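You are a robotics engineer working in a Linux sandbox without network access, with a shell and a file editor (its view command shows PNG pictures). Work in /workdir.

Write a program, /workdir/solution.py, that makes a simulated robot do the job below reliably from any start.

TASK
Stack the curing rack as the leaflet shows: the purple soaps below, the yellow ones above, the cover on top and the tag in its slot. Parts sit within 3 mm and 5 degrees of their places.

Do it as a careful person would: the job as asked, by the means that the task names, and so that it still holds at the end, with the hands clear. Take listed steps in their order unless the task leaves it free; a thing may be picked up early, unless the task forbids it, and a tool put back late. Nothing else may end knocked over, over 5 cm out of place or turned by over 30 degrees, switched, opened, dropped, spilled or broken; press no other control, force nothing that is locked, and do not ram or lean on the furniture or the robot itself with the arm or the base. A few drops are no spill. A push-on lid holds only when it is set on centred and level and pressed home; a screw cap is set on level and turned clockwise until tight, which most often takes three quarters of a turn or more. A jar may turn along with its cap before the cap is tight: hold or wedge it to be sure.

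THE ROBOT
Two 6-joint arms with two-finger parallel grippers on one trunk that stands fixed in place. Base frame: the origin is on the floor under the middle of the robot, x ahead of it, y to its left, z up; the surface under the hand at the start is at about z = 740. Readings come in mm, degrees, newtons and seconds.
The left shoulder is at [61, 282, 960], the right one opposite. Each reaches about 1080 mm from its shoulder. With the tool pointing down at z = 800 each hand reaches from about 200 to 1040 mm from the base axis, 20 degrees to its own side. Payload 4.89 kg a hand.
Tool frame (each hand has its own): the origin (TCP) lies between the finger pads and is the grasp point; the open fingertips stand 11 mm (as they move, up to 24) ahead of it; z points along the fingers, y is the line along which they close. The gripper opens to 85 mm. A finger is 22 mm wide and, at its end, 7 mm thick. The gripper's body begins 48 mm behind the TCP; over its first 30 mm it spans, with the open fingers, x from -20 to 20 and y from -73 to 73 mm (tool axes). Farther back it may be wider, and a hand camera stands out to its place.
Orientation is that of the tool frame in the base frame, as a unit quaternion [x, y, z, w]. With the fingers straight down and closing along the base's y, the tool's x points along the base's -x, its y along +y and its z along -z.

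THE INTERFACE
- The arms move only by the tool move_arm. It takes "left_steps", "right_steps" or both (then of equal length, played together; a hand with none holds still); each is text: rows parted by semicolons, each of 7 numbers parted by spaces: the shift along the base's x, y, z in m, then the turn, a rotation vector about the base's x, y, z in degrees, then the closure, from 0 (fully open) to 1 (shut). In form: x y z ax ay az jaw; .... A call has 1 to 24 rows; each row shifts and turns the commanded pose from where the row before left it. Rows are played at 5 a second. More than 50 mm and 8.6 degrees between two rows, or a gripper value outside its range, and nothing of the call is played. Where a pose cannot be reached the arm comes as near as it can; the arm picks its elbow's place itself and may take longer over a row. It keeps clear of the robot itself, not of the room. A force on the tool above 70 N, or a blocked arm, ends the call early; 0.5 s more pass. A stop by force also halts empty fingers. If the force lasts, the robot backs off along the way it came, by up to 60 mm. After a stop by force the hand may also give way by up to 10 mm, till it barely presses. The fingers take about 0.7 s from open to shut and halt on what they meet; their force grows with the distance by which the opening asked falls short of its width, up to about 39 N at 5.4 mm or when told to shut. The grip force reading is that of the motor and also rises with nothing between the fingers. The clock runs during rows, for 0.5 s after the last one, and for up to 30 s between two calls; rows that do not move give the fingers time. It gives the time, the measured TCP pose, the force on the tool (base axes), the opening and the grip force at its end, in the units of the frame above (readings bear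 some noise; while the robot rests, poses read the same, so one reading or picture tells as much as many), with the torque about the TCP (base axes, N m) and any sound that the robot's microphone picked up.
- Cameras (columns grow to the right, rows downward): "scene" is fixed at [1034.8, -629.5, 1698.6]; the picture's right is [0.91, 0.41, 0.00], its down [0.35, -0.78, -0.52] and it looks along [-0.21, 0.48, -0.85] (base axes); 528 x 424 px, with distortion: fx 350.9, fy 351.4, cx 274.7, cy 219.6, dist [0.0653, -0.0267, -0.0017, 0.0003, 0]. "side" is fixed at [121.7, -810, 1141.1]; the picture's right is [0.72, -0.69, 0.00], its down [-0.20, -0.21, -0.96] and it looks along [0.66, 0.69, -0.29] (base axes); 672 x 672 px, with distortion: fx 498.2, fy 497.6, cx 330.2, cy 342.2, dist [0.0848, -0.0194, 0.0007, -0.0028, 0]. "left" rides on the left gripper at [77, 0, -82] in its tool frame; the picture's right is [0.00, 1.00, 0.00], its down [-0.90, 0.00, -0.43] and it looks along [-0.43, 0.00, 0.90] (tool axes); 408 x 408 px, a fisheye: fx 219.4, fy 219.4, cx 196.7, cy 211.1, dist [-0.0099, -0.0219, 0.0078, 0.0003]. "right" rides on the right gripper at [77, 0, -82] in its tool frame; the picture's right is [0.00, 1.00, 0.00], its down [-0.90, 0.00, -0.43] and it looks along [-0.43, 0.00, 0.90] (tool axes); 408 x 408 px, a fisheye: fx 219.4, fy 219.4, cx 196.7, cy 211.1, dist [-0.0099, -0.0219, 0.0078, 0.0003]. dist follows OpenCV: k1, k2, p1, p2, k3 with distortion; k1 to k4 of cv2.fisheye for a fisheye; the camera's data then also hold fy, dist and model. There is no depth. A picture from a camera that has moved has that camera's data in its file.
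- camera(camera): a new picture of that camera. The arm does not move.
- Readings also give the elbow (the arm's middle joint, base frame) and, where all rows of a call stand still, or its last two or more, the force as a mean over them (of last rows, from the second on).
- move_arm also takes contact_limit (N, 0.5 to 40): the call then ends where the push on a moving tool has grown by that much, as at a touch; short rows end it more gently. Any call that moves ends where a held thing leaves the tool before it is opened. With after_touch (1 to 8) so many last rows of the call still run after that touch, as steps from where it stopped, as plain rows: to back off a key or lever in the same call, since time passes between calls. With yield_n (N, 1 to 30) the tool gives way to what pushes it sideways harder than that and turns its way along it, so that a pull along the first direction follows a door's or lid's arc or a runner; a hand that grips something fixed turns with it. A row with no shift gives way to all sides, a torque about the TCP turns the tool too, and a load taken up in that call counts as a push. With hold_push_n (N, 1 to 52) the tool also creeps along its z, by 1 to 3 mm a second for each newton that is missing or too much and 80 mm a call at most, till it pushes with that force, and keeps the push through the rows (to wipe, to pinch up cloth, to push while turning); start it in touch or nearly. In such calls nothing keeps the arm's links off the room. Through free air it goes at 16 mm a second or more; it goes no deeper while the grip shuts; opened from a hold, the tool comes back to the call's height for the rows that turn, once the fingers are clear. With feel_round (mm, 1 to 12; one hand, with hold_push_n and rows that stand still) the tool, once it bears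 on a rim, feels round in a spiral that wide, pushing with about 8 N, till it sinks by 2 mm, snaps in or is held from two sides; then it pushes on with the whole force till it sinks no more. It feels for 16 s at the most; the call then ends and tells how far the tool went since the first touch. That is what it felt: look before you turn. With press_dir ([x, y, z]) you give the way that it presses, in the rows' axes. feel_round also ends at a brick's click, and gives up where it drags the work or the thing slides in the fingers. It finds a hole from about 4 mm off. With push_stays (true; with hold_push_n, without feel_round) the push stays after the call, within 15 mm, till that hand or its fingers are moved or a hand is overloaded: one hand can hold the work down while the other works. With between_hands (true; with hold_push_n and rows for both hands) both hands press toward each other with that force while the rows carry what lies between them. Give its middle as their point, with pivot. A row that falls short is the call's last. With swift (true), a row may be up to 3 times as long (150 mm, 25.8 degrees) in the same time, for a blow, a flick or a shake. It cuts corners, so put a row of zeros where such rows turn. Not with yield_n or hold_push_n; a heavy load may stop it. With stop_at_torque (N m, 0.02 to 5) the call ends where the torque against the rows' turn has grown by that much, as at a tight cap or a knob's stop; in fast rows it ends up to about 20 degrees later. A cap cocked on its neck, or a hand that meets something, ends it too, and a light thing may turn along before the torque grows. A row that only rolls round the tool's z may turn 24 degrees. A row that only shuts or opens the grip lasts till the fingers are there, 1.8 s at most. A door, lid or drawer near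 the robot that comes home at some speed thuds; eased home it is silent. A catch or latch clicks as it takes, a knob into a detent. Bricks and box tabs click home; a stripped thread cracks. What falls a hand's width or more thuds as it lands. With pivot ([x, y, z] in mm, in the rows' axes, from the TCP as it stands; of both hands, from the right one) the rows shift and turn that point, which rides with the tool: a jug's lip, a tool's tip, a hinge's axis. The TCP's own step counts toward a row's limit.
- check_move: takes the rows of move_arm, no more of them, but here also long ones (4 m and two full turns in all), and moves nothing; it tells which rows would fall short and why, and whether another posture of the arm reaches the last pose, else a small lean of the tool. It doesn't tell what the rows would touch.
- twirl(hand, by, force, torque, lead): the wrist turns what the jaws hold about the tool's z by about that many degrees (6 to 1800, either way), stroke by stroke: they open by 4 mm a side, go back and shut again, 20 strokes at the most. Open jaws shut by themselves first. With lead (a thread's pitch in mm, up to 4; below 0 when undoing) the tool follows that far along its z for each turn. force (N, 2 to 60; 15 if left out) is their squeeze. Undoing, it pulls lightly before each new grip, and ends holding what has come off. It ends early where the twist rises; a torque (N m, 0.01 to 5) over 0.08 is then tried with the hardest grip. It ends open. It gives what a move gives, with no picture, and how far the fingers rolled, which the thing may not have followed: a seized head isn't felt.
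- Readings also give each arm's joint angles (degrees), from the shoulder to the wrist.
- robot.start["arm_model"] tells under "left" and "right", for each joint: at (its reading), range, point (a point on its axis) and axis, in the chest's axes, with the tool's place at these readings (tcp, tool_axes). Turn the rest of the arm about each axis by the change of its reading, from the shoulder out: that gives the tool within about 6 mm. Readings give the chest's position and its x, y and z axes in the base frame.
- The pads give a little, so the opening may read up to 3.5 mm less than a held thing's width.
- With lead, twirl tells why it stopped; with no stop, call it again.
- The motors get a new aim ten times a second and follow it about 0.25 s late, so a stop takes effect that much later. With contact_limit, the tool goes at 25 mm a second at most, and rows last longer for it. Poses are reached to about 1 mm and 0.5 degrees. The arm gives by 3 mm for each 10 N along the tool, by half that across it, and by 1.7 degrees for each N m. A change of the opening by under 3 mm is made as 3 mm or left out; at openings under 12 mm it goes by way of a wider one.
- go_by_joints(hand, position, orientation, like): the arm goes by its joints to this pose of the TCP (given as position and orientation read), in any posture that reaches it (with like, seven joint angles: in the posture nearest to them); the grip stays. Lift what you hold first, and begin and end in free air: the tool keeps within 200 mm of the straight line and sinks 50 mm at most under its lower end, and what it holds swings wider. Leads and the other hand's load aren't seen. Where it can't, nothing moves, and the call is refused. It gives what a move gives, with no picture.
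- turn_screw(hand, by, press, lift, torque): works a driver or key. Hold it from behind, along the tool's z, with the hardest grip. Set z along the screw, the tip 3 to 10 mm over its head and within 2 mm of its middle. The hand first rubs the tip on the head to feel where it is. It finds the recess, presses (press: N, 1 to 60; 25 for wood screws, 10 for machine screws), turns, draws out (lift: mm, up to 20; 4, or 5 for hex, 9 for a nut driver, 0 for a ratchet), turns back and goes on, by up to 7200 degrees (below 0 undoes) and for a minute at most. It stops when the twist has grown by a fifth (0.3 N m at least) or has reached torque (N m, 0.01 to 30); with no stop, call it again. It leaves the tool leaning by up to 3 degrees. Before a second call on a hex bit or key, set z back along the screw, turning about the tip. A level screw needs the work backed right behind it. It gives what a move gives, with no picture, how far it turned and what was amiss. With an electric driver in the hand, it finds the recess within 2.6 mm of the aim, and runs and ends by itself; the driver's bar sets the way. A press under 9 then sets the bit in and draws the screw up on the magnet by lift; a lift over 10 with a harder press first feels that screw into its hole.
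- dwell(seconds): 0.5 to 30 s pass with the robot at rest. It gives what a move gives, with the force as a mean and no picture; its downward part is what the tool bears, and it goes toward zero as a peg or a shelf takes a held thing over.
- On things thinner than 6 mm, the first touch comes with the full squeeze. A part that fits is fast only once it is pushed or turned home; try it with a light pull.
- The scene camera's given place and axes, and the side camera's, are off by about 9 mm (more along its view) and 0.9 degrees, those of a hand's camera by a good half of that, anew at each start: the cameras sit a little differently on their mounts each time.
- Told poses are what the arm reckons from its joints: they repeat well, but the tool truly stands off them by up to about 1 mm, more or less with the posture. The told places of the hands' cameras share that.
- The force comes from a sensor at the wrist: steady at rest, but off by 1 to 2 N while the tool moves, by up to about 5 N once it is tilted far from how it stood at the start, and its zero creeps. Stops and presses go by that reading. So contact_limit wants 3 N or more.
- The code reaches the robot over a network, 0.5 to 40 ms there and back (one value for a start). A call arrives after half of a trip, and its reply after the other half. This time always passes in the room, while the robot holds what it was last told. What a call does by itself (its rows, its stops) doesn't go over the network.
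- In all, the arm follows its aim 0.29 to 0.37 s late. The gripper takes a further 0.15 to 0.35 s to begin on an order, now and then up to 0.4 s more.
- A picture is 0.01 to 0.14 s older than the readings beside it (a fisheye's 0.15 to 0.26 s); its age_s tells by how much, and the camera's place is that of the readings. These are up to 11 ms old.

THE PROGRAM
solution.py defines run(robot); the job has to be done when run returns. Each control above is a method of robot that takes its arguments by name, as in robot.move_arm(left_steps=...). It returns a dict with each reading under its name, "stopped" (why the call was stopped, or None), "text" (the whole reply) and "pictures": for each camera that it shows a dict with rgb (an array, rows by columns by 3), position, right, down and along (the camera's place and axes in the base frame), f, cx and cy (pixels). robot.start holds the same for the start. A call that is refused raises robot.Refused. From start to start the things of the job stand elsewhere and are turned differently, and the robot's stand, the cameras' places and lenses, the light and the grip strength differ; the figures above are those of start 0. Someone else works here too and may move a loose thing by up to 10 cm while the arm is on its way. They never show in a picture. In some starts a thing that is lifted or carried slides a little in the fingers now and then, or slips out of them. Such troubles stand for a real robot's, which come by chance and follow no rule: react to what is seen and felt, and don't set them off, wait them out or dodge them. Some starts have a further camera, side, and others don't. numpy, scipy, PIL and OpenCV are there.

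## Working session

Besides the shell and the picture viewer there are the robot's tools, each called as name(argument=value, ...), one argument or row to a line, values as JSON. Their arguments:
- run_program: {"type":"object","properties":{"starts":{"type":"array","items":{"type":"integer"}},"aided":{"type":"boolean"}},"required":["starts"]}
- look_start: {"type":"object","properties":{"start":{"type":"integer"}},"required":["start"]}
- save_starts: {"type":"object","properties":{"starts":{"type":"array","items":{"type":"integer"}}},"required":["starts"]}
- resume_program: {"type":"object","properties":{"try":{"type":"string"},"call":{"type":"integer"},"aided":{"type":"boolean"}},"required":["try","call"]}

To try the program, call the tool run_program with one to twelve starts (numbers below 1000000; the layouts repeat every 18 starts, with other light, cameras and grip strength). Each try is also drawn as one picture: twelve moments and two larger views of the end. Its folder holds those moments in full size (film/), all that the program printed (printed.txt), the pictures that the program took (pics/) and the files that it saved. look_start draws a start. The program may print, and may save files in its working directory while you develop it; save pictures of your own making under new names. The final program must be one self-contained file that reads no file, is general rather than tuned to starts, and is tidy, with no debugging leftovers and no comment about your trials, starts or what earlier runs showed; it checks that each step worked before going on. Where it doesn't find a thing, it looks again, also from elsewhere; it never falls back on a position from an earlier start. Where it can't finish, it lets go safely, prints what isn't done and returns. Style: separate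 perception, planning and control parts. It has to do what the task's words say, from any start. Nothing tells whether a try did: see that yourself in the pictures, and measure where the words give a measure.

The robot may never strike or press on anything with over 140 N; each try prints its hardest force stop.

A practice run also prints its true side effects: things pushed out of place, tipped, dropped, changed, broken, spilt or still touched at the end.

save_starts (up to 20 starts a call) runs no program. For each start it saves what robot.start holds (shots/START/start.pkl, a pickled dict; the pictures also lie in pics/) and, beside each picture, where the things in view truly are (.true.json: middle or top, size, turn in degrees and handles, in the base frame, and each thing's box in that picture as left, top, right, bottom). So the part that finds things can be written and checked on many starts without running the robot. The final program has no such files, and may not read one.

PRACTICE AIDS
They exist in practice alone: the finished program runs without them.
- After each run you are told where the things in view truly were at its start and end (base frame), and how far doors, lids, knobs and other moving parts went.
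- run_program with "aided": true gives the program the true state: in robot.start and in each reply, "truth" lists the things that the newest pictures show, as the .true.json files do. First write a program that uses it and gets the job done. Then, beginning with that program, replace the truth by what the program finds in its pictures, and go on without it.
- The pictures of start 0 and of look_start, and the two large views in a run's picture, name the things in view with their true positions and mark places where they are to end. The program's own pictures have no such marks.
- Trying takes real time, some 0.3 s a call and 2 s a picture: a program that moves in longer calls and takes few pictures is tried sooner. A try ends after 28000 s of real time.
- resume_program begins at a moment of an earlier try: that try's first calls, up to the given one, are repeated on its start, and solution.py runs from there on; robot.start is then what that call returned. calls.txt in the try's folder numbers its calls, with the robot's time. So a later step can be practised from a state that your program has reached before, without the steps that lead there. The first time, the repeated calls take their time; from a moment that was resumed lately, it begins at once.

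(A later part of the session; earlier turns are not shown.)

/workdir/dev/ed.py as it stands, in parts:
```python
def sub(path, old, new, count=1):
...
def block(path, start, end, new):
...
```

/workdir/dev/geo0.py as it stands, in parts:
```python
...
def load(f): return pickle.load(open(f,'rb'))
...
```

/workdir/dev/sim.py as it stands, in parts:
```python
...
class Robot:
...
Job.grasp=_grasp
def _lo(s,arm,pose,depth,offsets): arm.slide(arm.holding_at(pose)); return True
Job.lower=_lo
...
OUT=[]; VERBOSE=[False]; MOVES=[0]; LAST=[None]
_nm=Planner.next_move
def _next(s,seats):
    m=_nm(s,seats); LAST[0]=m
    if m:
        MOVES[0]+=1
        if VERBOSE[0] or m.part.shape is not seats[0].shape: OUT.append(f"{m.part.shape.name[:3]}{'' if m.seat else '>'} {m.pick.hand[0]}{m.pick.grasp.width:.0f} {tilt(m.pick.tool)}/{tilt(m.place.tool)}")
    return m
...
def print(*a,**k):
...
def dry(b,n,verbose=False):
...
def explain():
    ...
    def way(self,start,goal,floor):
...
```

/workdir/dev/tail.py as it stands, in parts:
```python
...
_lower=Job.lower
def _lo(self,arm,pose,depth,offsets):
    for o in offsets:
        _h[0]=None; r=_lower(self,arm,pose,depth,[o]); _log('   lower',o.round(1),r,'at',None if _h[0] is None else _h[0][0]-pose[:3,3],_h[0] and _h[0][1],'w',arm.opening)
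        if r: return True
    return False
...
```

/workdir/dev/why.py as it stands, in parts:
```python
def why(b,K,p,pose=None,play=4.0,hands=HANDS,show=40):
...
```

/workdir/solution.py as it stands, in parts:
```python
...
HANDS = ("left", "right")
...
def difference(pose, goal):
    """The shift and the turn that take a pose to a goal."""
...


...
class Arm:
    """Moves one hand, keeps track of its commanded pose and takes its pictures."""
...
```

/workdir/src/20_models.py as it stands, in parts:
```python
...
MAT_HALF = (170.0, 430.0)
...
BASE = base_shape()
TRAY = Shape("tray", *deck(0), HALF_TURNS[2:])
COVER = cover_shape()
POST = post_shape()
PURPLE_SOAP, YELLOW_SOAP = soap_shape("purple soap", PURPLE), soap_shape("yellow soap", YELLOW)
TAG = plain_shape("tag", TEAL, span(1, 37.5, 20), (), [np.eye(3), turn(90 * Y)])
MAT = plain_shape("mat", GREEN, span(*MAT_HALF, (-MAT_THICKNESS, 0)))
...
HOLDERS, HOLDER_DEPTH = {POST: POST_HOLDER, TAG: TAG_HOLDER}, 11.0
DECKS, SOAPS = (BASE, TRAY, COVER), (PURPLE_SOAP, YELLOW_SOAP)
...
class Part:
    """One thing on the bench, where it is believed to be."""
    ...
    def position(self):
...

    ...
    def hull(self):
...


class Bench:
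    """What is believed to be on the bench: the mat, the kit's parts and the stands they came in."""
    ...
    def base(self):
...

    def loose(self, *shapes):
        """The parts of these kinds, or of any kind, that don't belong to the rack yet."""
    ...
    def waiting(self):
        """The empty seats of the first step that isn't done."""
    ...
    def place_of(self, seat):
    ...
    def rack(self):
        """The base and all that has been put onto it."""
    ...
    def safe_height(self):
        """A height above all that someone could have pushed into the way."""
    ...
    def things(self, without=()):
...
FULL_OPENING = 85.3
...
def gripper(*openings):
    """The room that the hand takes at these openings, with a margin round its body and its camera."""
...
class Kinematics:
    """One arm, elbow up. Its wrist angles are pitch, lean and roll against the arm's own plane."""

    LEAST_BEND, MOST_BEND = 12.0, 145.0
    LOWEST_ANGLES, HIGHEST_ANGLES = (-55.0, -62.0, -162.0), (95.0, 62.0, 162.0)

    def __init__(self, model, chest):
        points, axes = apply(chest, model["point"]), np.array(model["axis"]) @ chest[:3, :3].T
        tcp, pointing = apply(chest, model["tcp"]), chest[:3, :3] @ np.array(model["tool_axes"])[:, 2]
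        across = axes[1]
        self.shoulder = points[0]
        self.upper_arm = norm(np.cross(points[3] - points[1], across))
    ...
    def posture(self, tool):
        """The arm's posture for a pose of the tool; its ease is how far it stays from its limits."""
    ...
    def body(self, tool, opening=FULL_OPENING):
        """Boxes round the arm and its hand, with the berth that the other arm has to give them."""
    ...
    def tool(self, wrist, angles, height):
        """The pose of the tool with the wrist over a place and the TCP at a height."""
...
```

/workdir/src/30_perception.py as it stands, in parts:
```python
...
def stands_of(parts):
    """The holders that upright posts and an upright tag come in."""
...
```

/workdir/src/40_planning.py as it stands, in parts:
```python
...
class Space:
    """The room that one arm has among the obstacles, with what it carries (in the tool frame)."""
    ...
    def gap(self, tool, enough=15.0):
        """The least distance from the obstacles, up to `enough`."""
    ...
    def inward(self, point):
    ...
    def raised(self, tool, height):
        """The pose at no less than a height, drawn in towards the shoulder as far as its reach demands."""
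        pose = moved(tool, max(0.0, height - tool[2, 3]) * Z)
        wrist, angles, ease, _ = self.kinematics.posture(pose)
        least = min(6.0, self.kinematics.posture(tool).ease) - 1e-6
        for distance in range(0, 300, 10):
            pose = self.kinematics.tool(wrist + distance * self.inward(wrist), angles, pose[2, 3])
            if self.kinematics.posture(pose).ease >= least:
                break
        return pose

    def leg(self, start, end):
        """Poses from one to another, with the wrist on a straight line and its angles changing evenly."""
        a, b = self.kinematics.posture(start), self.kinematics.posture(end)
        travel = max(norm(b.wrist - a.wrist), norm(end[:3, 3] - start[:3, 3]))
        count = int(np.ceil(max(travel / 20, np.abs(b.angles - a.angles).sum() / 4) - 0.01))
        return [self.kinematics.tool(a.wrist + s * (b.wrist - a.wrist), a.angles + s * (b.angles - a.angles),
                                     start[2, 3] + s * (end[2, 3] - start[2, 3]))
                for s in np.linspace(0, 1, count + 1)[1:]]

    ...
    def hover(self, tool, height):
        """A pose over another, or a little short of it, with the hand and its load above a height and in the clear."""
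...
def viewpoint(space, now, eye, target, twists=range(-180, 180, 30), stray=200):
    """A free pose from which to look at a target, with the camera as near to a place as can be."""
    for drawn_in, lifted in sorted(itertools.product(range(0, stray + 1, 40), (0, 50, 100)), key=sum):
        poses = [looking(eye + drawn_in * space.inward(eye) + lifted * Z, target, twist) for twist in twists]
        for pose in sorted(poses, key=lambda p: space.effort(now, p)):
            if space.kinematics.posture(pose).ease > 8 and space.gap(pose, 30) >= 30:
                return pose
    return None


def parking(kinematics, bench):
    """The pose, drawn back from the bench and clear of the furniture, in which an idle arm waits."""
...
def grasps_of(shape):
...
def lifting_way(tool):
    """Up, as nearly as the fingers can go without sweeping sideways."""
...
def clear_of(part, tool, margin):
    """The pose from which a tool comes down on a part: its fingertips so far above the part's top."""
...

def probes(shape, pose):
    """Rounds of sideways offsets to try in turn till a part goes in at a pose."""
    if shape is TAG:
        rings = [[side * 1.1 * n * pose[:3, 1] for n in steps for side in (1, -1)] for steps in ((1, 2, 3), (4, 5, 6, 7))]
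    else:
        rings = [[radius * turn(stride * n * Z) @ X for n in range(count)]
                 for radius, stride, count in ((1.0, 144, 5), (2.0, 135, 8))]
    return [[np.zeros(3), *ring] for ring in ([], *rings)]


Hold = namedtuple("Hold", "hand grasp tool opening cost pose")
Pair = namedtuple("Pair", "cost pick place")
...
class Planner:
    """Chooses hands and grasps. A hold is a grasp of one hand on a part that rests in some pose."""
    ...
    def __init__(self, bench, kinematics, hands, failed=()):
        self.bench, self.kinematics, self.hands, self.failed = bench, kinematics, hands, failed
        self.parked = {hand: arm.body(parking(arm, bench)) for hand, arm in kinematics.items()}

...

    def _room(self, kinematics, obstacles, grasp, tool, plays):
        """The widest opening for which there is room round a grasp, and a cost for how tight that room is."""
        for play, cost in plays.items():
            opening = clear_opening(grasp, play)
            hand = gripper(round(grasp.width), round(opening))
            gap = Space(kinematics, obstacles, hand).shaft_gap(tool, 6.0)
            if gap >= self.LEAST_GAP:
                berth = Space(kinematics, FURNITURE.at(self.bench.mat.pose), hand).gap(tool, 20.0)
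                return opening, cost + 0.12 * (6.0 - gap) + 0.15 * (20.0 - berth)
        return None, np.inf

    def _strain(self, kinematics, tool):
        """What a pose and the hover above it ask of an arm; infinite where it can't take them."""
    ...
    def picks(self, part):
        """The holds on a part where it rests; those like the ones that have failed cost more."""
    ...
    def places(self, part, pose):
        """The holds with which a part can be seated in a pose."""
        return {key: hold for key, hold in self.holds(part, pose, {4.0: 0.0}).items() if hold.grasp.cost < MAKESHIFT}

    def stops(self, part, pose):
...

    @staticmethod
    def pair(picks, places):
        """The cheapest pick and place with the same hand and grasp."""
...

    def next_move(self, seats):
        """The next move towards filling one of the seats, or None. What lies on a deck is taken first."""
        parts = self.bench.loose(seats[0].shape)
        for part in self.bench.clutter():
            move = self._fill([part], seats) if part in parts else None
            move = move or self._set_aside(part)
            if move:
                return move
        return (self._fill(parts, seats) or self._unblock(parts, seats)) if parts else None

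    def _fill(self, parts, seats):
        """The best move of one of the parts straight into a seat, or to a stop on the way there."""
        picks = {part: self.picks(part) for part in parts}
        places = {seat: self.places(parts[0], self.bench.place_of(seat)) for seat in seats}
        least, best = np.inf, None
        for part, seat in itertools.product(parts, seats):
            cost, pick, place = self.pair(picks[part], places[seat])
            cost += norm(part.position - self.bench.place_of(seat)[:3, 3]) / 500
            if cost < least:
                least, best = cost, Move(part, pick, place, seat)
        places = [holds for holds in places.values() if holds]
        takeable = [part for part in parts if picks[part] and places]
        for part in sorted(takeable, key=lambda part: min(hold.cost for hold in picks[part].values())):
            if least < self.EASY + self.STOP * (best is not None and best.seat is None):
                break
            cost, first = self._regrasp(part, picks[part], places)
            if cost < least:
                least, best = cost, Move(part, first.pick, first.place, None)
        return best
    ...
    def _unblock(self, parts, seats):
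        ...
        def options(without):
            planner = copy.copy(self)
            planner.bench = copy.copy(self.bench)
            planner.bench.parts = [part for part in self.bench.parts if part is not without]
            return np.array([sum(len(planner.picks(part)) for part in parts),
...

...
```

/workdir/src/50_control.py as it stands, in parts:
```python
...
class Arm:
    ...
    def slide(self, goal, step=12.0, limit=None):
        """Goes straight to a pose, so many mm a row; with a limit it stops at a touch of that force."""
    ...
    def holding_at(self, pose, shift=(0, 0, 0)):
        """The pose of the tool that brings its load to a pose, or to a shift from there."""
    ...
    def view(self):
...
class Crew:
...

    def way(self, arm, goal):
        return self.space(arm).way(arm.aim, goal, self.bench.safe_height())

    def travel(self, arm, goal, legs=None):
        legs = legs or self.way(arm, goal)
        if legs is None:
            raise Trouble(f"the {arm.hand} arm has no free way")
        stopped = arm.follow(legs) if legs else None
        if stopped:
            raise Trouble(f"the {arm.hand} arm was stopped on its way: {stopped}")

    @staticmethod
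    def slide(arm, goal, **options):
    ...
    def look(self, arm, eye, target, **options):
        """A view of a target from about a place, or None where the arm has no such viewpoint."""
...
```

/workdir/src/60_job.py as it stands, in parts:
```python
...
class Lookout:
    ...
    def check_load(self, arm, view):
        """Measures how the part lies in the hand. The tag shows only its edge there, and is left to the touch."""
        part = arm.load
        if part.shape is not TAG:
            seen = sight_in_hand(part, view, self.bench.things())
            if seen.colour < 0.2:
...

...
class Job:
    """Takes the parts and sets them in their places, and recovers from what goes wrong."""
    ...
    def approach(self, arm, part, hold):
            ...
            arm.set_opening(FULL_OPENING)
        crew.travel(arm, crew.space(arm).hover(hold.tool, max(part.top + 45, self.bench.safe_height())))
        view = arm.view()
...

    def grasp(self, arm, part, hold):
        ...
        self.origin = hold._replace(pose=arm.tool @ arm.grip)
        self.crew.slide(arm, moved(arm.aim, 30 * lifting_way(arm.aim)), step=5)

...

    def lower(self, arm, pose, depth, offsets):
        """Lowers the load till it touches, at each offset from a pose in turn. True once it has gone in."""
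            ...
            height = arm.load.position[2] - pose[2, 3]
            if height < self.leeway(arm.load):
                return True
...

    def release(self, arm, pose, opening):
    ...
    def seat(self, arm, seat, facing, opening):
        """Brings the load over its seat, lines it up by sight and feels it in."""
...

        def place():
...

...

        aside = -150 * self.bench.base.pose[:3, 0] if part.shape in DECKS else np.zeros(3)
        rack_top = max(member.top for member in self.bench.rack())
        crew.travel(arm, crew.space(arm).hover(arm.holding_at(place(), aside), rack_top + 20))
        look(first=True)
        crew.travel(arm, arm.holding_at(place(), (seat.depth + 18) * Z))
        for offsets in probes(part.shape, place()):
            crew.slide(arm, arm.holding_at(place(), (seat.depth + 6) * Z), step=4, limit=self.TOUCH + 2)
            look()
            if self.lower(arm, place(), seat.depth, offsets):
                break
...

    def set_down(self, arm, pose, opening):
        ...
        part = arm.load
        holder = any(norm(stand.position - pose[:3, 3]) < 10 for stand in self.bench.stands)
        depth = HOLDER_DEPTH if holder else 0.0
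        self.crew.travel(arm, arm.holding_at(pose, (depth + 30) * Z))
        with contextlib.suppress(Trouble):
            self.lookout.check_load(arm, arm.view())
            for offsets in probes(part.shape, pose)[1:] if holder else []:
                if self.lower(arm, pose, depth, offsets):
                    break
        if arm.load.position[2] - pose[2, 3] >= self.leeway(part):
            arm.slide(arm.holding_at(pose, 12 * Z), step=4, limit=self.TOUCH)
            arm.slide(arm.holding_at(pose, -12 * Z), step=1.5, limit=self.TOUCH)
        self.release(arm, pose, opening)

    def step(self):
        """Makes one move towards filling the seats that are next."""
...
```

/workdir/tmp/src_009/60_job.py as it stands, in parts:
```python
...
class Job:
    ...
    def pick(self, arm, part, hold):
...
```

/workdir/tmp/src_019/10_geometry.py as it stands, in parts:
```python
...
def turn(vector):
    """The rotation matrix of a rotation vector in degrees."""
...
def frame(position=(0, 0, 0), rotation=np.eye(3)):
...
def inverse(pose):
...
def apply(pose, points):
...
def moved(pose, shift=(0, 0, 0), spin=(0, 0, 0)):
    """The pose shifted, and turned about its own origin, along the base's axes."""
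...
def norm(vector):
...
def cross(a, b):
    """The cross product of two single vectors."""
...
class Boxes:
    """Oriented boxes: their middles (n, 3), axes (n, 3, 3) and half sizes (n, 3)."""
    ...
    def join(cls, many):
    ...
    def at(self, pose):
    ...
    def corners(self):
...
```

```bash
cd /workdir && python3 - <<'E'
exec(open('dev/ed.py').read())
block('L','''        """The pose at no less than a height, drawn in''','''    def leg(''','''        """The pose at no less than a height, drawn in or pushed out as far as the arm's reach demands."""
        pose = moved(tool, max(0.0, height - tool[2, 3]) * Z)
        wrist, angles, _, _ = self.kinematics.posture(pose)
        least = min(6.0, self.kinematics.posture(tool).ease) - 1e-6
        easier = self.inward(wrist) * np.sign(norm(wrist - self.kinematics.shoulder) - 550)
        for distance in range(0, 300, 10):
            pose = self.kinematics.tool(wrist + distance * easier, angles, pose[2, 3])
            if self.kinematics.posture(pose).ease >= least:
                break
        return pose

''')
sub('L','''def probes(shape, pose):''','''def lifted(tool):
    """Where a tool stands once it has lifted a part off its place."""
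    return moved(tool, 30 * lifting_way(tool))


def over_part(space, bench, part, tool):
    """The pose from which a hand first looks at the part that it is to take."""
    return space.hover(tool, max(part.top + 45, bench.safe_height()))


def over_seat(space, bench, seat, tool):
    """The pose from which a loaded hand first looks at the rack; it holds a deck aside, to see past it."""
    aside = -150 * bench.base.pose[:3, 0] if seat.shape in DECKS else np.zeros(3)
    return space.hover(moved(tool, aside), max(member.top for member in bench.rack()) + 20)


def probes(shape, pose):''')
sub('L','for drawn_in, lifted in sorted(','for drawn_in, rise in sorted(')
sub('L','space.inward(eye) + lifted * Z','space.inward(eye) + rise * Z')
block('L','''        self.parked = {hand''','''    def _room(''','''        self.parking = {hand: parking(arm, bench) for hand, arm in kinematics.items()}
        self.known, self.barred = {}, []

    def obstacles(self, hand, without):
        idle = [arm.body(self.parking[other]) for other, arm in self.kinematics.items() if other != hand]
        return Boxes.join([self.bench.obstacles(without), *idle])

    def holds(self, part, pose, plays):
        """For each hand and grasp, the best free hold on a part in a pose, unless it is like a barred one.

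        `plays` gives the cost of each play that may be left beside the pads, the widest first.
        """
        def allowed(hold):
            return not any(hold.hand == old.hand and norm((hold.pose - old.pose)[:3, 3]) < 1
                           and np.abs(hold.tool - old.tool)[:3, :3].max() < 0.1 for old in self.barred)

        request = (part, pose.tobytes(), *plays)
        if request not in self.known:
            self.known[request] = {(hand, number): hold for hand in self.hands
                                   for number, hold in self._holds_of(hand, part, pose, plays)}
        return {key: hold for key, hold in self.known[request].items() if allowed(hold)}

    def _holds_of(self, hand, part, pose, plays):
        """Yields numbers of grasps with holds for them; a later hold for a number is a better one."""
        kinematics, obstacles, turns = self.kinematics[hand], self.obstacles(hand, [part]), part.shape.alike
        if part.shape is POST:
            turns = [alike @ frame(rotation=turn(angle * Z)) for alike in turns for angle in range(0, 360, 15)]
        for number, grasp in enumerate(grasps_of(part.shape)):
            tools = [tool for tool in (pose @ alike @ grasp.pose for alike in turns)
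                     if tool[2, 2] < -0.35 and abs(tool[2, 1]) < 0.45]
            least = np.inf
            for strain, n in sorted((self._strain(kinematics, tool), n) for n, tool in enumerate(tools)):
                if strain >= least:
                    break
                opening, risk = self._room(kinematics, obstacles, grasp, tools[n], plays)
                if strain + risk < least:
                    least = strain + risk
                    yield number, Hold(hand, grasp, tools[n], opening, least, pose)

''')
sub('L','''    def next_move(self, seats):
        """The next move towards filling one of the seats, or None. What lies on a deck is taken first."""
''','''    def next_move(self, seats):
        """The next move towards filling one of the seats for which the arm has free ways, or None."""
        for _ in range(40):
            move = self._choose(seats)
            blocked = move and self._blocked(move)
            if not blocked:
                return move
            self.barred.append(blocked)
        return None

    def _blocked(self, move):
        """The hold of a move that the arm can't get to from its parking pose, or back from; else None."""
        bench, (part, pick, place, seat) = self.bench, move
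        kinematics, home = self.kinematics[pick.hand], self.parking[pick.hand]
        wide, narrow = (Space(kinematics, self.obstacles(pick.hand, []), gripper(round(opening)))
                        for opening in (FULL_OPENING, pick.opening))
        loaded = Space(kinematics, self.obstacles(pick.hand, [part]), gripper(round(pick.grasp.width)),
                       part.shape.hull.at(inverse(pick.tool) @ part.pose))
        first, last = over_part(wide, bench, part, pick.tool), moved(place.tool, 30 * Z)
        third = over_seat(loaded, bench, seat, place.tool) if seat else last
        trips = [(pick, wide, home, first), (pick, narrow, first, clear_of(part, pick.tool, 8)),
                 (pick, loaded, lifted(pick.tool), home), (place, loaded, home, third), (place, loaded, third, last)]
        return next((hold for hold, space, start, goal in trips
                     if space.way(start, goal, bench.safe_height()) is None), None)

    def _choose(self, seats):
        """The cheapest move towards filling one of the seats. What lies on a deck is taken first."""
''')
sub('L','''            planner.bench = copy.copy(self.bench)
''','''            planner.bench, planner.known = copy.copy(self.bench), {}
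''')
block('C','''    def way(self, arm, goal):''','''    def travel(''','''    def way(self, arm, goal):
        """The legs of a free way to a pose, if need be by the arm's parking pose; None where there is none."""
        space, floor = self.space(arm), self.bench.safe_height()
        legs = space.way(arm.aim, goal, floor)
        if legs is None:
            home = parking(arm.kinematics, self.bench)
            out, back = space.way(arm.aim, home, floor), space.way(home, goal, floor)
            legs = None if out is None or back is None else out + back
        return legs

''')
sub('J','crew.space(arm).hover(hold.tool, max(part.top + 45, self.bench.safe_height()))','over_part(crew.space(arm), self.bench, part, hold.tool)')
sub('J','moved(arm.aim, 30 * lifting_way(arm.aim))','lifted(arm.aim)')
block('J','''        aside = -150''','''        look(first=True)''','''        crew.travel(arm, over_seat(crew.space(arm), self.bench, seat, arm.holding_at(place())))
''')
sub('dev/sim.py','''    m=_nm(s,seats); LAST[0]=m
''','''    m=_nm(s,seats); LAST[0]=m
    if s.barred: OUT.append(f'b{len(s.barred)}')
''')
E
(python3 dev/sim.py -v 022_start25 022_start27 > tmp/o17.txt 2>&1 &  python3 dev/sim.py -v 022_start26 020_start20 > tmp/o23.txt 2>&1; wait; cat tmp/o17.txt tmp/o23.txt | cut -c1-900)
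```

```text
022_start25 ok 20 88s tag r2 0/0 | pur l26 0/0 | pur l26 0/0 | pur l80 35/55 | pur l80 65/25 | pos l20 0/0 | pos r20 0/0 | pos r20 0/0 | pos l20 0/0 | tra l26 0/0 | yel r80 35/45 | yel r80 45/45 | b2 | yel r80 64/35 | yel> l80 17/15 | yel l80 45/45 | pos l20 0/0 | pos l20 0/0 | pos l20 0/0 | pos r20 0/0 | cov r18 15/15
022_start27 ok 21 79s tag l2 0/0 | pur l26 0/0 | pur> l58 15/15 | pur l80 45/45 | pur l80 65/25 | pur> l58 5/15 | pur r80 45/45 | pos l20 0/0 | pos r20 0/0 | pos r20 15/15 | pos l20 15/15 | tra l26 0/0 | yel r26 0/0 | yel r80 14/15 | yel r80 44/45 | yel r80 55/35 | pos l20 0/0 | pos r20 0/0 | pos r20 15/15 | pos l20 15/15 | cov r79 15/15
022_start26 ok 22 84s tag l2 0/0 | pur l26 0/0 | pur r80 55/45 | pur l80 55/35 | pur> l80 0/0 | pur r80 45/45 | pos l20 0/0 | pos r20 0/0 | pos l20 0/0 | pos r20 0/0 | tra l26 0/0 | yel r80 45/45 | yel r80 44/45 | yel r80 64/35 | yel> r80 0/0 | yel> r80 45/45 | yel r26 15/15 | pos l20 0/0 | pos r20 0/0 | pos r20 15/15 | pos l20 15/15 | cov r79 15/15
020_start20 ok 20 51s tag l2 0/0 | pur l26 15/15 | pur l80 45/45 | pur l80 35/55 | pur> l58 35/35 | pur l80 55/35 | pos l20 0/0 | pos l20 15/15 | pos l20 0/0 | pos l20 0/0 | tra l26 0/0 | yel l26 0/0 | yel l80 2/0 | yel l80 36/45 | yel l80 45/45 | pos l20 0/0 | pos l20 15/15 | pos l20 30/30 | pos l20 30/30 | cov l18 0/0
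```

```bash
cd /workdir && sed -i 's/LEAST_BEND, MOST_BEND = 12.0, 145.0/LEAST_BEND, MOST_BEND = 12.0, 135.0/' src/20_models.py && cat > dev/gen.py <<'E'
exec(open('dev/sim.py').read().split("if __name__")[0])
def generate(seed):
    rng=np.random.default_rng(seed); u=rng.uniform; kind=seed%10
    if kind==0: mat,n=frame((588+u(-20,20),474+u(-20,20),749),turn(u(40,48)*Z)),2
    else: mat,n=frame((rng.choice([760,810,860])+u(-3,3),u(-70,40),749),turn(u(-2.5,2.5)*Z)),int(rng.choice([0,1,3,4,5,6,7,8]))
    b=Bench(mat)
    def add(shape,x,y,yaw,stance=0,z=0,force=False):
        pose=frame((x,y,z),turn(yaw*Z))@shape.stances[stance]
        if shape in SOAPS and stance:
            for ax,d in ((0,-X),(1,Y),(1,-Y)):
                if pose[:3,3]@d>MAT_HALF[ax]:
                    over=(shape.hull.at(pose).corners()@d).max()-MAT_HALF[ax]; piv=frame(d*MAT_HALF[ax])
                    pose=piv@frame(rotation=turn(np.degrees(np.arcsin(9/over))*np.cross(Z,d)))@inverse(piv)@pose; break
        p=Part(shape,mat@pose)
        if not force and p.hull().gap(b.obstacles()[2:],10)<u(0.5,8): return None
        b.parts.append(p); return p
    add(TAG,-135,0,0,force=True)
    for y in (95,150,205,260):
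        for s in (1,-1): add(POST,-130,s*y,0,force=True)
    b.stands=stands_of(b.parts)
    while not add(BASE,*((-5,0,0) if u()<.7 else (u(-25,5),u(-15,15),u(-10,10)))): pass
    flat=[]
    for shape,s in ((PURPLE_SOAP,1),(YELLOW_SOAP,-1)):
        for y in (180,240,300,360):
            if u()>.35 or not add(shape,-42,s*y,90*0+u(-4,4)): flat.append((shape,s))
    while not add(TRAY,*((98,295,0) if u()<.4 else (u(98,180),u(290,380),u(-35,35) if u()<.8 else u(60,120)))): pass
    while not add(COVER,*((98,-295,0) if u()<.4 else (u(98,170),-u(290,400),u(-35,35) if u()<.8 else u(60,120)))): pass
    for shape,s in flat:
        while not add(shape,u(-184,15),s*u(50,445),u(0,180),1): pass
    return b,n
if __name__=='__main__':
    if '-x' in sys.argv: explain()
    a=[int(v) for v in sys.argv[1:] if v[0]!='-']
    for seed in (range(*a) if len(a)>1 else a):
        b,n=generate(seed); print(seed,b.mat.position[:2].round(),end=' '); dry(b,n,'-v' in sys.argv)
E
export OMP_NUM_THREADS=1 OPENBLAS_NUM_THREADS=1; nohup python3 dev/gen.py 0 40 2 > tmp/g0.txt 2>&1 &
export OMP_NUM_THREADS=1 OPENBLAS_NUM_THREADS=1; nohup python3 dev/gen.py 1 40 2 > tmp/g1.txt 2>&1 &
cd /workdir; sed -n '/^move \[103\]/,/^move \[175\]/p' runs/022_start26/log.txt | cut -c1-170; cat dev/show.py
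```

```text
move [103] t272 purple soap [627.  37. 758.] purple soap 3 right 80.0 [ 0.82  0.02 -0.57] [-0.    0.71 -0.71] cpu2
     v34 purple soap: e0.68 c0.96 n197 [1.72 0.16 0.01] [-0.01 -0.03 -0.01]
     v35 purple soap: e0.55 c0.93 n197 [0.07 0.07 0.06] [ 0.   -0.   -0.08]
     v36 purple soap: e0.85 c0.91 n150 [-0.2  -0.01  1.8 ] [-0.04  1.44  0.05]
     v36 hand purple soap: e0.85 c0.91 n150 SLID [-0.2 -0.   1.8] [ 0.    1.44 -0.  ]
     v36 base: e0.61 c0.79 n464 [ 0.48  0.11 -0.01] [ 0.    0.   -0.15]
     v37 hand purple soap: e0.89 c0.90 n150 
     v37 base: e0.61 c0.49 n360 [ 0.11 -0.06 -0.05] [-0.   -0.   -0.05]
   lower [0. 0. 0.] False at [-0.13 -0.09  5.45] [ 3.2 -0.6  1.2] w 79.9
     v38 hand purple soap: e0.91 c0.88 n148 
     v38 base: e0.63 c0.43 n346 [-0.05 -0.3  -0.07] [-0.   -0.    0.02]
   lower [0. 0. 0.] False at [0.43 0.   5.22] [ 3.4 -0.6  1.4] w 79.9
   lower [1. 0. 0.] False at [ 1.7  -0.55  5.85] [ 3.5 -0.7  1.5] w 79.9
   lower [-0.8  0.6  0. ] False at [-0.55  0.09  5.2 ] [ 3.4 -0.5  1.4] w 79.9
   lower [ 0.3 -1.   0. ] False at [ 0.23 -0.8   5.52] [ 3.2 -0.4  1.5] w 79.9
   lower [0.3 1.  0. ] False at [0.53 1.6  5.22] [ 3.2 -0.4  1.6] w 79.9
   lower [-0.8 -0.6  0. ] False at [-0.87 -0.22  5.59] [ 3.8 -0.3  1.4] w 79.9
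     v39 hand purple soap: e0.93 c0.89 n150 
     v39 base: e0.62 c0.50 n356 [0.07 0.14 0.  ] [ 0.   -0.    0.01]
   lower [0. 0. 0.] False at [0.48 0.38 5.63] [ 3.6 -1.   1.8] w 79.9
   lower [2. 0. 0.] False at [1.89 0.02 5.47] [ 3.3 -1.   1.3] w 79.9
   lower [-1.4  1.4  0. ] False at [-1.91  1.22  5.17] [ 3.5 -1.   1.8] w 79.9
   lower [-0. -2.  0.] False at [-0.42 -1.9   5.45] [ 3.6 -0.6  1.4] w 79.9
   lower [1.4 1.4 0. ] True at [0.52 2.83 1.37] [ 3.4  0.5 -0.7] w 79.9
     v40 purple soap: e0.67 c0.92 n136 [ 0.88 -0.14 -0.58] [0.26 0.18 0.25]
move [175] t397 purple soap [771. 204. 762.] purple soap 2 left 80.0 [-0.59 -0.57 -0.57] [-0.   -0.57 -0.82] cpu1
# show.py scale radius run:n:name ...   (red = prior, green = fitted)
exec(open('dev/env.py').read())
sc=float(sys.argv[1]); r=int(sys.argv[2]); ims=[]
for a in sys.argv[3:]:
    run,n,name=a.split(':'); v,p0,p1,oth,d=load_sight(run,int(n),name)
    g_=min(2.5,130/np.median(v.rgb.max(2)))
    im=cv2.resize(np.clip(v.rgb[...,::-1]*g_,0,255).astype(np.uint8),None,fx=sc,fy=sc,interpolation=cv2.INTER_CUBIC)
    for p,col in ((p0,(0,0,255)),(p1,(0,255,0))):
        loc=visible_edges(p,v,oth)[0]
        for u in v.project(apply(p.pose,loc)): cv2.circle(im,tuple(np.rint((u+.5)*sc-.5).astype(int)),int(sc>=3),col,-1)
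    if r:
        c=(v.project(p1.position[None])[0]*sc).astype(int); R=int(r*sc); im=cv2.copyMakeBorder(im,R,R,R,R,0)[c[1]:c[1]+2*R,c[0]:c[0]+2*R].copy()
    cv2.putText(im,a[4:],(4,14),0,.45,(0,255,255),1); ims.append(im)
cv2.imwrite('tmp/a.png',g.sheet(ims,min(len(ims),max(1,1400//ims[0].shape[1]))))
```

```bash
cd /workdir && python3 dev/show.py 2.2 105 022_start26:34:purple 022_start26:35:purple 022_start26:36:hand 022_start26:39:hand 022_start26:43:hand 022_start26:83:hand
```

```text
(no output)
```

View /workdir/tmp/a.png

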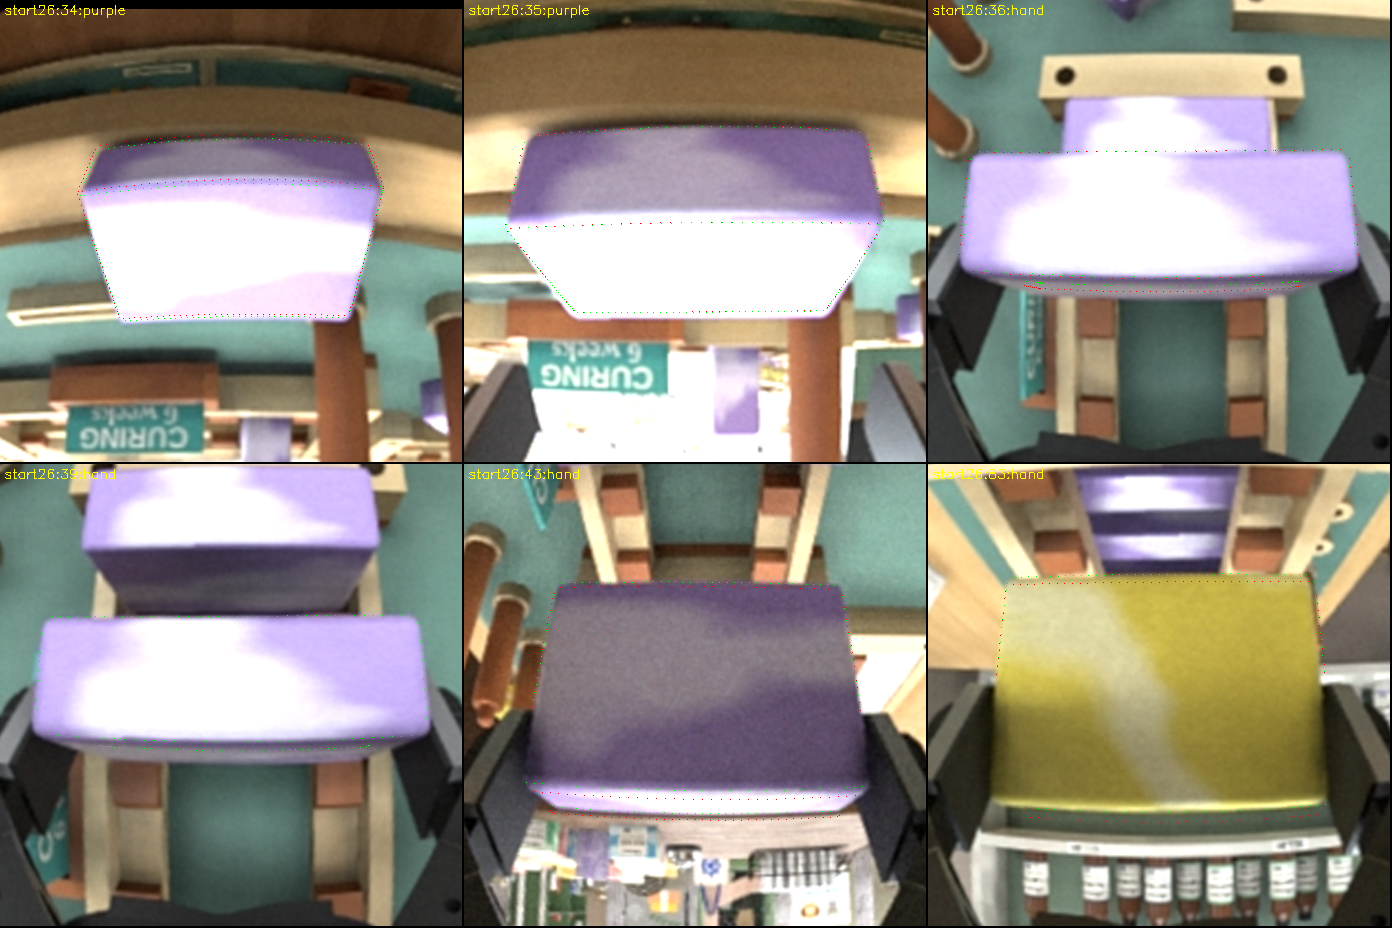

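```bash
cd /workdir && python3 - <<'E'
exec(open('dev/ed.py').read())
block('L','def probes(shape, pose):','''Hold = namedtuple''','''def probes(shape, pose):
    """Rounds of sideways offsets to try in turn till a part goes in at a pose.

    With each comes a leeway: how high the part may seem to stop, having slid unseen in the fingers, and yet be in.
    """
    if shape is TAG:
        rings = [[(0, 1.1 * n * side) for n in steps for side in (1, -1)] for steps in ((1, 2, 3), (4, 5, 6, 7))]
        leeways = (9.0, 9.0, 9.0)
    elif shape in SOAPS:
        rings = [[(0, 2.5), (0, -2.5)], [(0, 5), (0, -5), *itertools.product((4, -4), (0, 2.5, -2.5))]]
        leeways = (3.0, 3.0, 5.0)
    else:
        rings = [[radius * turn(stride * n * Z)[:2, 0] for n in range(count)]
                 for radius, stride, count in ((1.0, 144, 5), (2.0, 135, 8))]
        leeways = (5.0, 5.0, 5.0)
    return [([pose[:3, :2] @ offset for offset in [(0, 0), *ring]], leeway)
            for ring, leeway in zip(([], *rings), leeways)]


''')
block('J','''    @staticmethod
    def leeway(part):''','''    def lower(''','')
sub('J','def lower(self, arm, pose, depth, offsets):','def lower(self, arm, pose, depth, offsets, leeway):')
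sub('J','if height < self.leeway(arm.load):','if height < leeway:')
sub('J','for offsets in probes(part.shape, place()):','for offsets, leeway in probes(part.shape, place()):')
sub('J','seat.depth, offsets):','seat.depth, offsets, leeway):')
block('J','''        part = arm.load
        holder = any(''','''        self.release(arm, pose, opening)

    def step''','''        holder = any(norm(stand.position - pose[:3, 3]) < 10 for stand in self.bench.stands)
        depth, inside = HOLDER_DEPTH if holder else 0.0, False
        self.crew.travel(arm, arm.holding_at(pose, (depth + 30) * Z))
        with contextlib.suppress(Trouble):
            self.lookout.check_load(arm, arm.view())
            inside = holder and any(self.lower(arm, pose, depth, *probe) for probe in probes(arm.load.shape, pose)[1:])
        if not inside:
            arm.slide(arm.holding_at(pose, 12 * Z), step=4, limit=self.TOUCH)
            arm.slide(arm.holding_at(pose, -12 * Z), step=1.5, limit=self.TOUCH)
''')
sub('T','def _lo(self,arm,pose,depth,offsets):','def _lo(self,arm,pose,depth,offsets,leeway):')
sub('T','_lower(self,arm,pose,depth,[o])','_lower(self,arm,pose,depth,[o],leeway)')
sub('dev/sim.py','def _lo(s,arm,pose,depth,offsets)','def _lo(s,arm,pose,depth,offsets,leeway)')
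E
grep -h "lower.*True" runs/019*/log.txt runs/02[02]*/log.txt | sed -E 's/.*at \[ *([^]]*)\].*w (.*)/\1 \2/' | awk '{k=($4>70)?"80":($4>23)?"26":($4>10)?"20":"2"; b=int($3+10)-10; h[k" "b]++} END{for(i in h) print i,h[i]}' | sort -k1,1n -k2,2n | tr '\n' ';'; echo; cat tmp/g0.txt tmp/g1.txt | cut -c1-400
```

```text
2 -1 5;2 0 5;2 1 1;2 3 1;20 -1 14;20 0 49;20 1 6;26 -2 1;26 -1 7;26 0 20;26 1 4;80 -2 2;80 -1 13;80 0 13;80 1 17;80 3 1;
0 [593. 465.] ok 21 37s 
```

```bash
cd /workdir && sleep 560; cat tmp/g0.txt tmp/g1.txt | cut -c1-400
```

```text
0 [593. 465.] ok 21 37s 
2 [859.  20.] ok 23 76s 
4 [860.  37.] ok 21 67s 
6 [809. -29.] ok 20 73s 
8 [863. -35.] ok 21 68s b1
10 [606. 462.] FAIL 4 15s !no purple soap can be brought to its place.@ | !no purple soap can be brought to its place.@ | !no purple soap can be brought to its place.@ | !no purple soap can be brought to its place.@ | !no purple soap can be brought to its place.@ | !no purple soap can be brought to its place.@
12 [813. -49.] ok 21 78s 
14 [759.   7.] ok 22 88s 
16 [810. -60.] ok 22 80s 
18 [861. -39.] ok 23 82s 
20 [579. 472.] ok 19 29s 
22 [858. -60.] ok 21 63s 
1 [813. -54.] ok 21 70s b2
3 [858.  18.] ok 23 80s 
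5 [862. -13.] ok 22 76s pos> r20 0/0
7 [862.  15.] ok 21 68s 
9 [809.  -4.] ok 22 83s 
11 [760.  -4.] ok 22 80s 
13 [862.  19.] ok 20 63s 
15 [862. -32.] ok 21 73s 
17 [858.  -9.] ok 20 62s b1 | b2
19 [813. -40.] ok 21 70s 
```

```bash
cd /workdir; cat > dev/t26.py <<'E'
exec(open('dev/gen.py').read().split("if __name__")[0]); exec(open('dev/why.py').read())
def plot(b,path='tmp/a.png'):
    im=np.full((520,1300,3),230,np.uint8); I=inverse(b.mat.pose)
    for p in [b.mat]+b.things():
        col={MAT:(150,190,150),PURPLE_SOAP:(220,120,170),YELLOW_SOAP:(60,210,220),POST:(40,40,180),TAG:(160,150,0)}.get(p.shape,(90,140,190))
        for c in p.hull().corners().reshape(-1,8,3):
            q=apply(I,c); h=cv2.convexHull(np.int32(np.c_[650-q[:,1],290-q[:,0]])); cv2.fillConvexPoly(im,h,col); cv2.polylines(im,[h],True,(0,0,0),1)
    cv2.imwrite(path,im)
b,n=generate(int(sys.argv[1])); Job.PATIENCE=1; job=dry(b,n,True); plot(b); K=kin(n); hands=[h for h,a in job.arms.items() if a.mount.calibrated]
w=b.waiting(); P=Planner(b,K,hands)
for p in b.loose(w[0].shape):
    print(apply(inverse(b.mat.pose),p.position).round(),p.pose[2,:3],len(P.picks(p)))
    if not P.picks(p): why(b,K,p,play=2,hands=hands,show=5)
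for s in w: print(s.name,len(P.places(p,b.place_of(s))))
E
python3 dev/t26.py 10; tail -n +12 tmp/g0.txt | cut -c1-300; tail -n +11 tmp/g1.txt | cut -c1-300
```

```text
22 [858. -60.] ok 21 63s 
24 [809.  -7.] ok 20 65s 
26 [858. -63.] ok 21 66s 
28 [812.  14.] ok 20 62s 
30 [577. 471.] FAIL 4 9s !no purple soap can be brought to its place.@ | !no purple soap can be brought to its place.@ | !no purple soap can be brought to its place.@ | !no purple soap can be brought to its place.@ | !no purple soap can be brought to its place.@ | !no purple soap can be brought to i
32 [860. -29.] ok 21 63s 
34 [762. -43.] ok 23 92s b2 | b4
36 [809.  28.] ok 21 73s 
38 [758.   9.] ok 22 88s b1 | b1
21 [761.   8.] ok 19 66s 
23 [761. -56.] ok 22 79s 
25 [807. -46.] ok 21 75s 
27 [759. -57.] ok 20 69s 
29 [860. -13.] ok 23 79s b1
31 [807.   4.] ok 21 74s 
33 [860.  30.] ok 20 57s 
35 [760.  33.] ok 21 87s b2 | b2
37 [761. -62.] ok 21 76s 
39 [860. -55.] ok 22 68s Traceback (most recent call last):
  File "/workdir/dev/t26.py", line 1, in <module>
    exec(open('dev/gen.py').read().split("if __name__")[0]); exec(open('dev/why.py').read())
    ~~~~^^^^^^^^^^^^^^^^^^^^^^^^^^^^^^^^^^^^^^^^^^^^^^^^^^^
  File "<string>", line 1
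    exec(open('dev/sim.py').read().split("
                                         ^
SyntaxError: unterminated string literal (detected at line 1)
```

View /workdir/tmp/a.png

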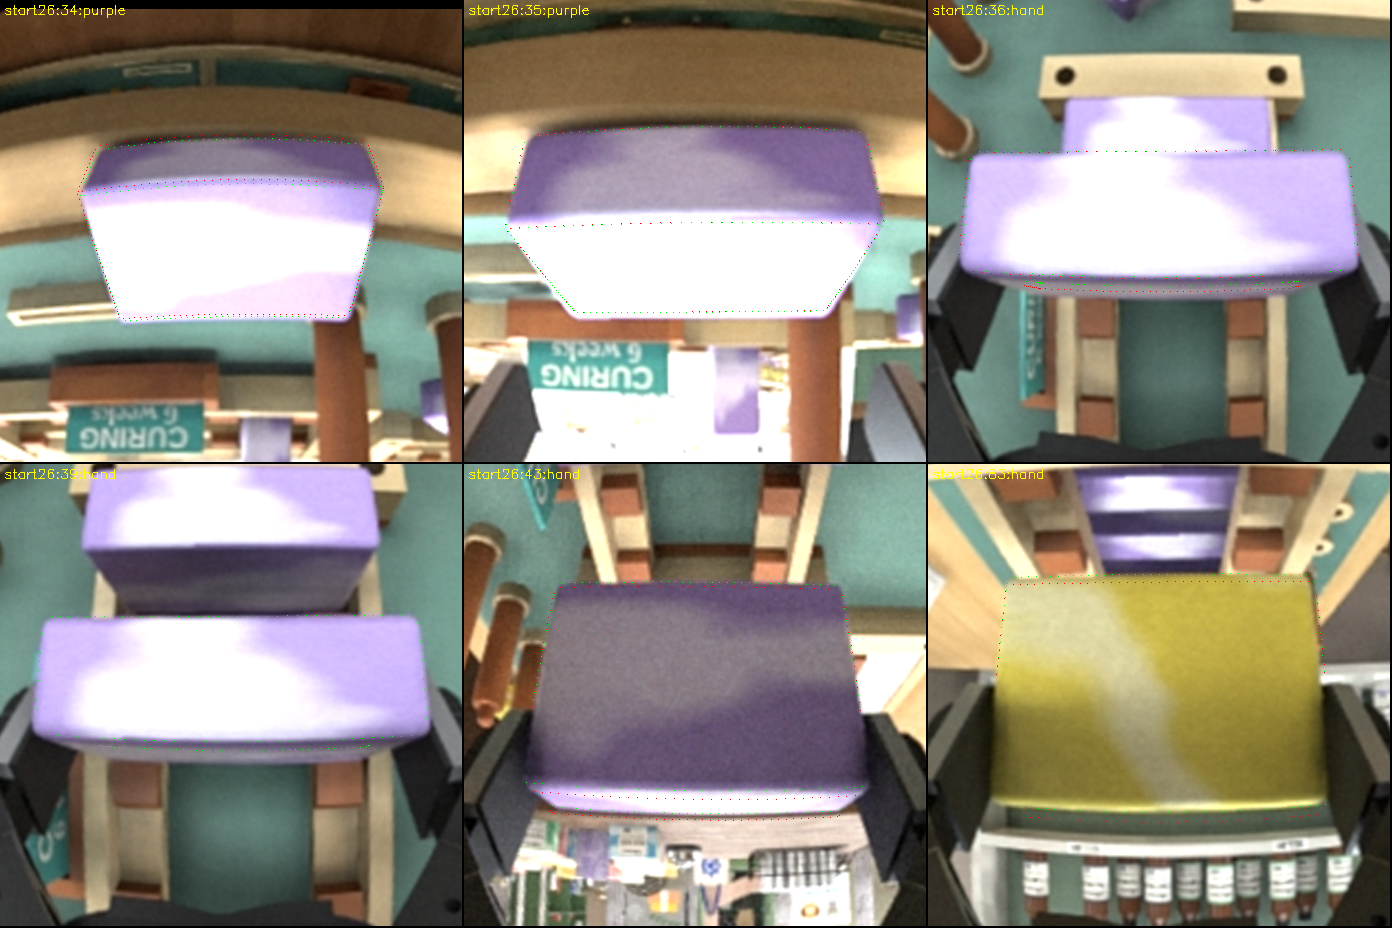

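```bash
cd /workdir && sed -i '1s/.*/exec(open("dev\/gen.py").read().rsplit("if __name__",1)[0]); exec(open("dev\/why.py").read())/' dev/t26.py && python3 dev/t26.py 30 && python3 dev/t26.py 10
```

```text
FAIL 4 4s tag l2 15/15 | pur l26 25/25 | pur l26 25/25 | pur l80 40/45 | !no purple soap can be brought to its place.@
[-154.  440.   11.] [-0.09  0.99  0.14] 0
-16.1 left 58.0 [-0.03 -0.51 -0.86] [-31.   3. -21.] 3 ('links', 2, 'shelf')
-16.1 left 58.0 [-0.03 -0.51 -0.86] [-31.   3. 159.] 3 ('links', 2, 'shelf')
-18.8 left 58.0 [-0.03 -0.51 -0.86] [-31.   3. -20.] 4 ('links', 2, 'shelf')
-18.8 left 58.0 [-0.03 -0.51 -0.86] [-31.   3. 160.] 2 ('links', 2, 'shelf')
-21.1 left 58.0 [-0.03 -0.51 -0.86] [-31.   3. -20.] 4 ('links', 2, 'shelf')
purple soap 3 39
FAIL 4 5s tag l2 15/15 | pur l26 25/25 | pur l80 45/45 | pur l80 45/45 | !no purple soap can be brought to its place.@
[-173.  300.   13.] [0.12 0.98 0.14] 0
-21.1 left 80.0 [-0.73 -0.01 -0.68] [-42.  24. -16.] 4 ('hand', 25, 'post')
-21.1 left 80.0 [-0.73 -0.01 -0.68] [-42.  25. -16.] 3 ('hand', 25, 'post')
-21.1 left 80.0 [-0.84 -0.04 -0.54] [-53.  26. -11.] 2 ('hand', 25, 'post')
-21.9 left 80.0 [-0.84 -0.04 -0.54] [-53.  26. -11.] 2 ('hand', 20, 'post')
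-24.4 left 80.0 [-0.73 -0.01 -0.68] [-42.  25. -16.] 2 ('hand', 24, 'post')
purple soap 2 42
```

View /workdir/tmp/a.png

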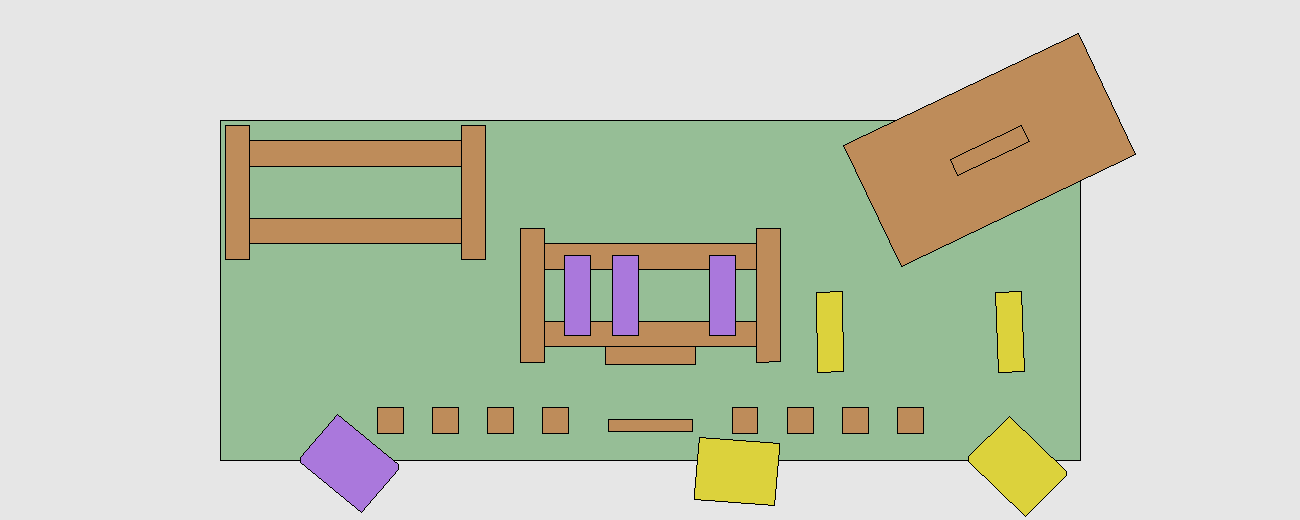

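```bash
cd /workdir && cat > dev/e5.py <<'E'


def run(robot):
    import pickle
    rng=np.random.default_rng(1); out=[]
    arms={h:Arm(robot,h) for h in HANDS}
    while len(out)<500:
        h=HANDS[len(out)%2]; a=arms[h]; k=a.kinematics; s=1 if h=='left' else -1
        ang=rng.uniform(-70,45)*s; r=rng.uniform(150,450)
        wrist=k.shoulder+turn(ang*Z)@(r,0,0); angles=np.array([rng.uniform(-55,75),rng.uniform(-60,60),rng.uniform(-160,160)])
        T=k.tool(wrist,angles,rng.uniform(770,900)); po=k.posture(T)
        if T[2,2]>-0.35 or T[0,3]<150: continue
        e=po.joints[1]-k.shoulder; bend=np.degrees(np.arccos(np.clip((e@e-k.upper_arm**2-k.forearm**2)/2/k.upper_arm/k.forearm,-1,1)))
        if bend<118: continue
        sp=Space(k,None,None); P=sp.leg(a.aim,T); P=[a.aim]+P[len(P)%12::max(1,len(P)//12)][:20]+[T]
        rows=[' '.join(f'{v:.5f}' for v in (*difference(p,q)[0]/1000,*difference(p,q)[1],0)) for p,q in zip(P,P[1:])]
        try: t=robot.check_move(**{h+'_steps':';'.join(rows)})['text']
        except robot.Refused as ex: t='REFUSED '+str(ex)
        out.append((h,T,bend,len(rows),t))
    pickle.dump(out,open('checks.pkl','wb'))
E
cat src/*.py dev/e5.py > solution.py
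```

```text
(no output)
```

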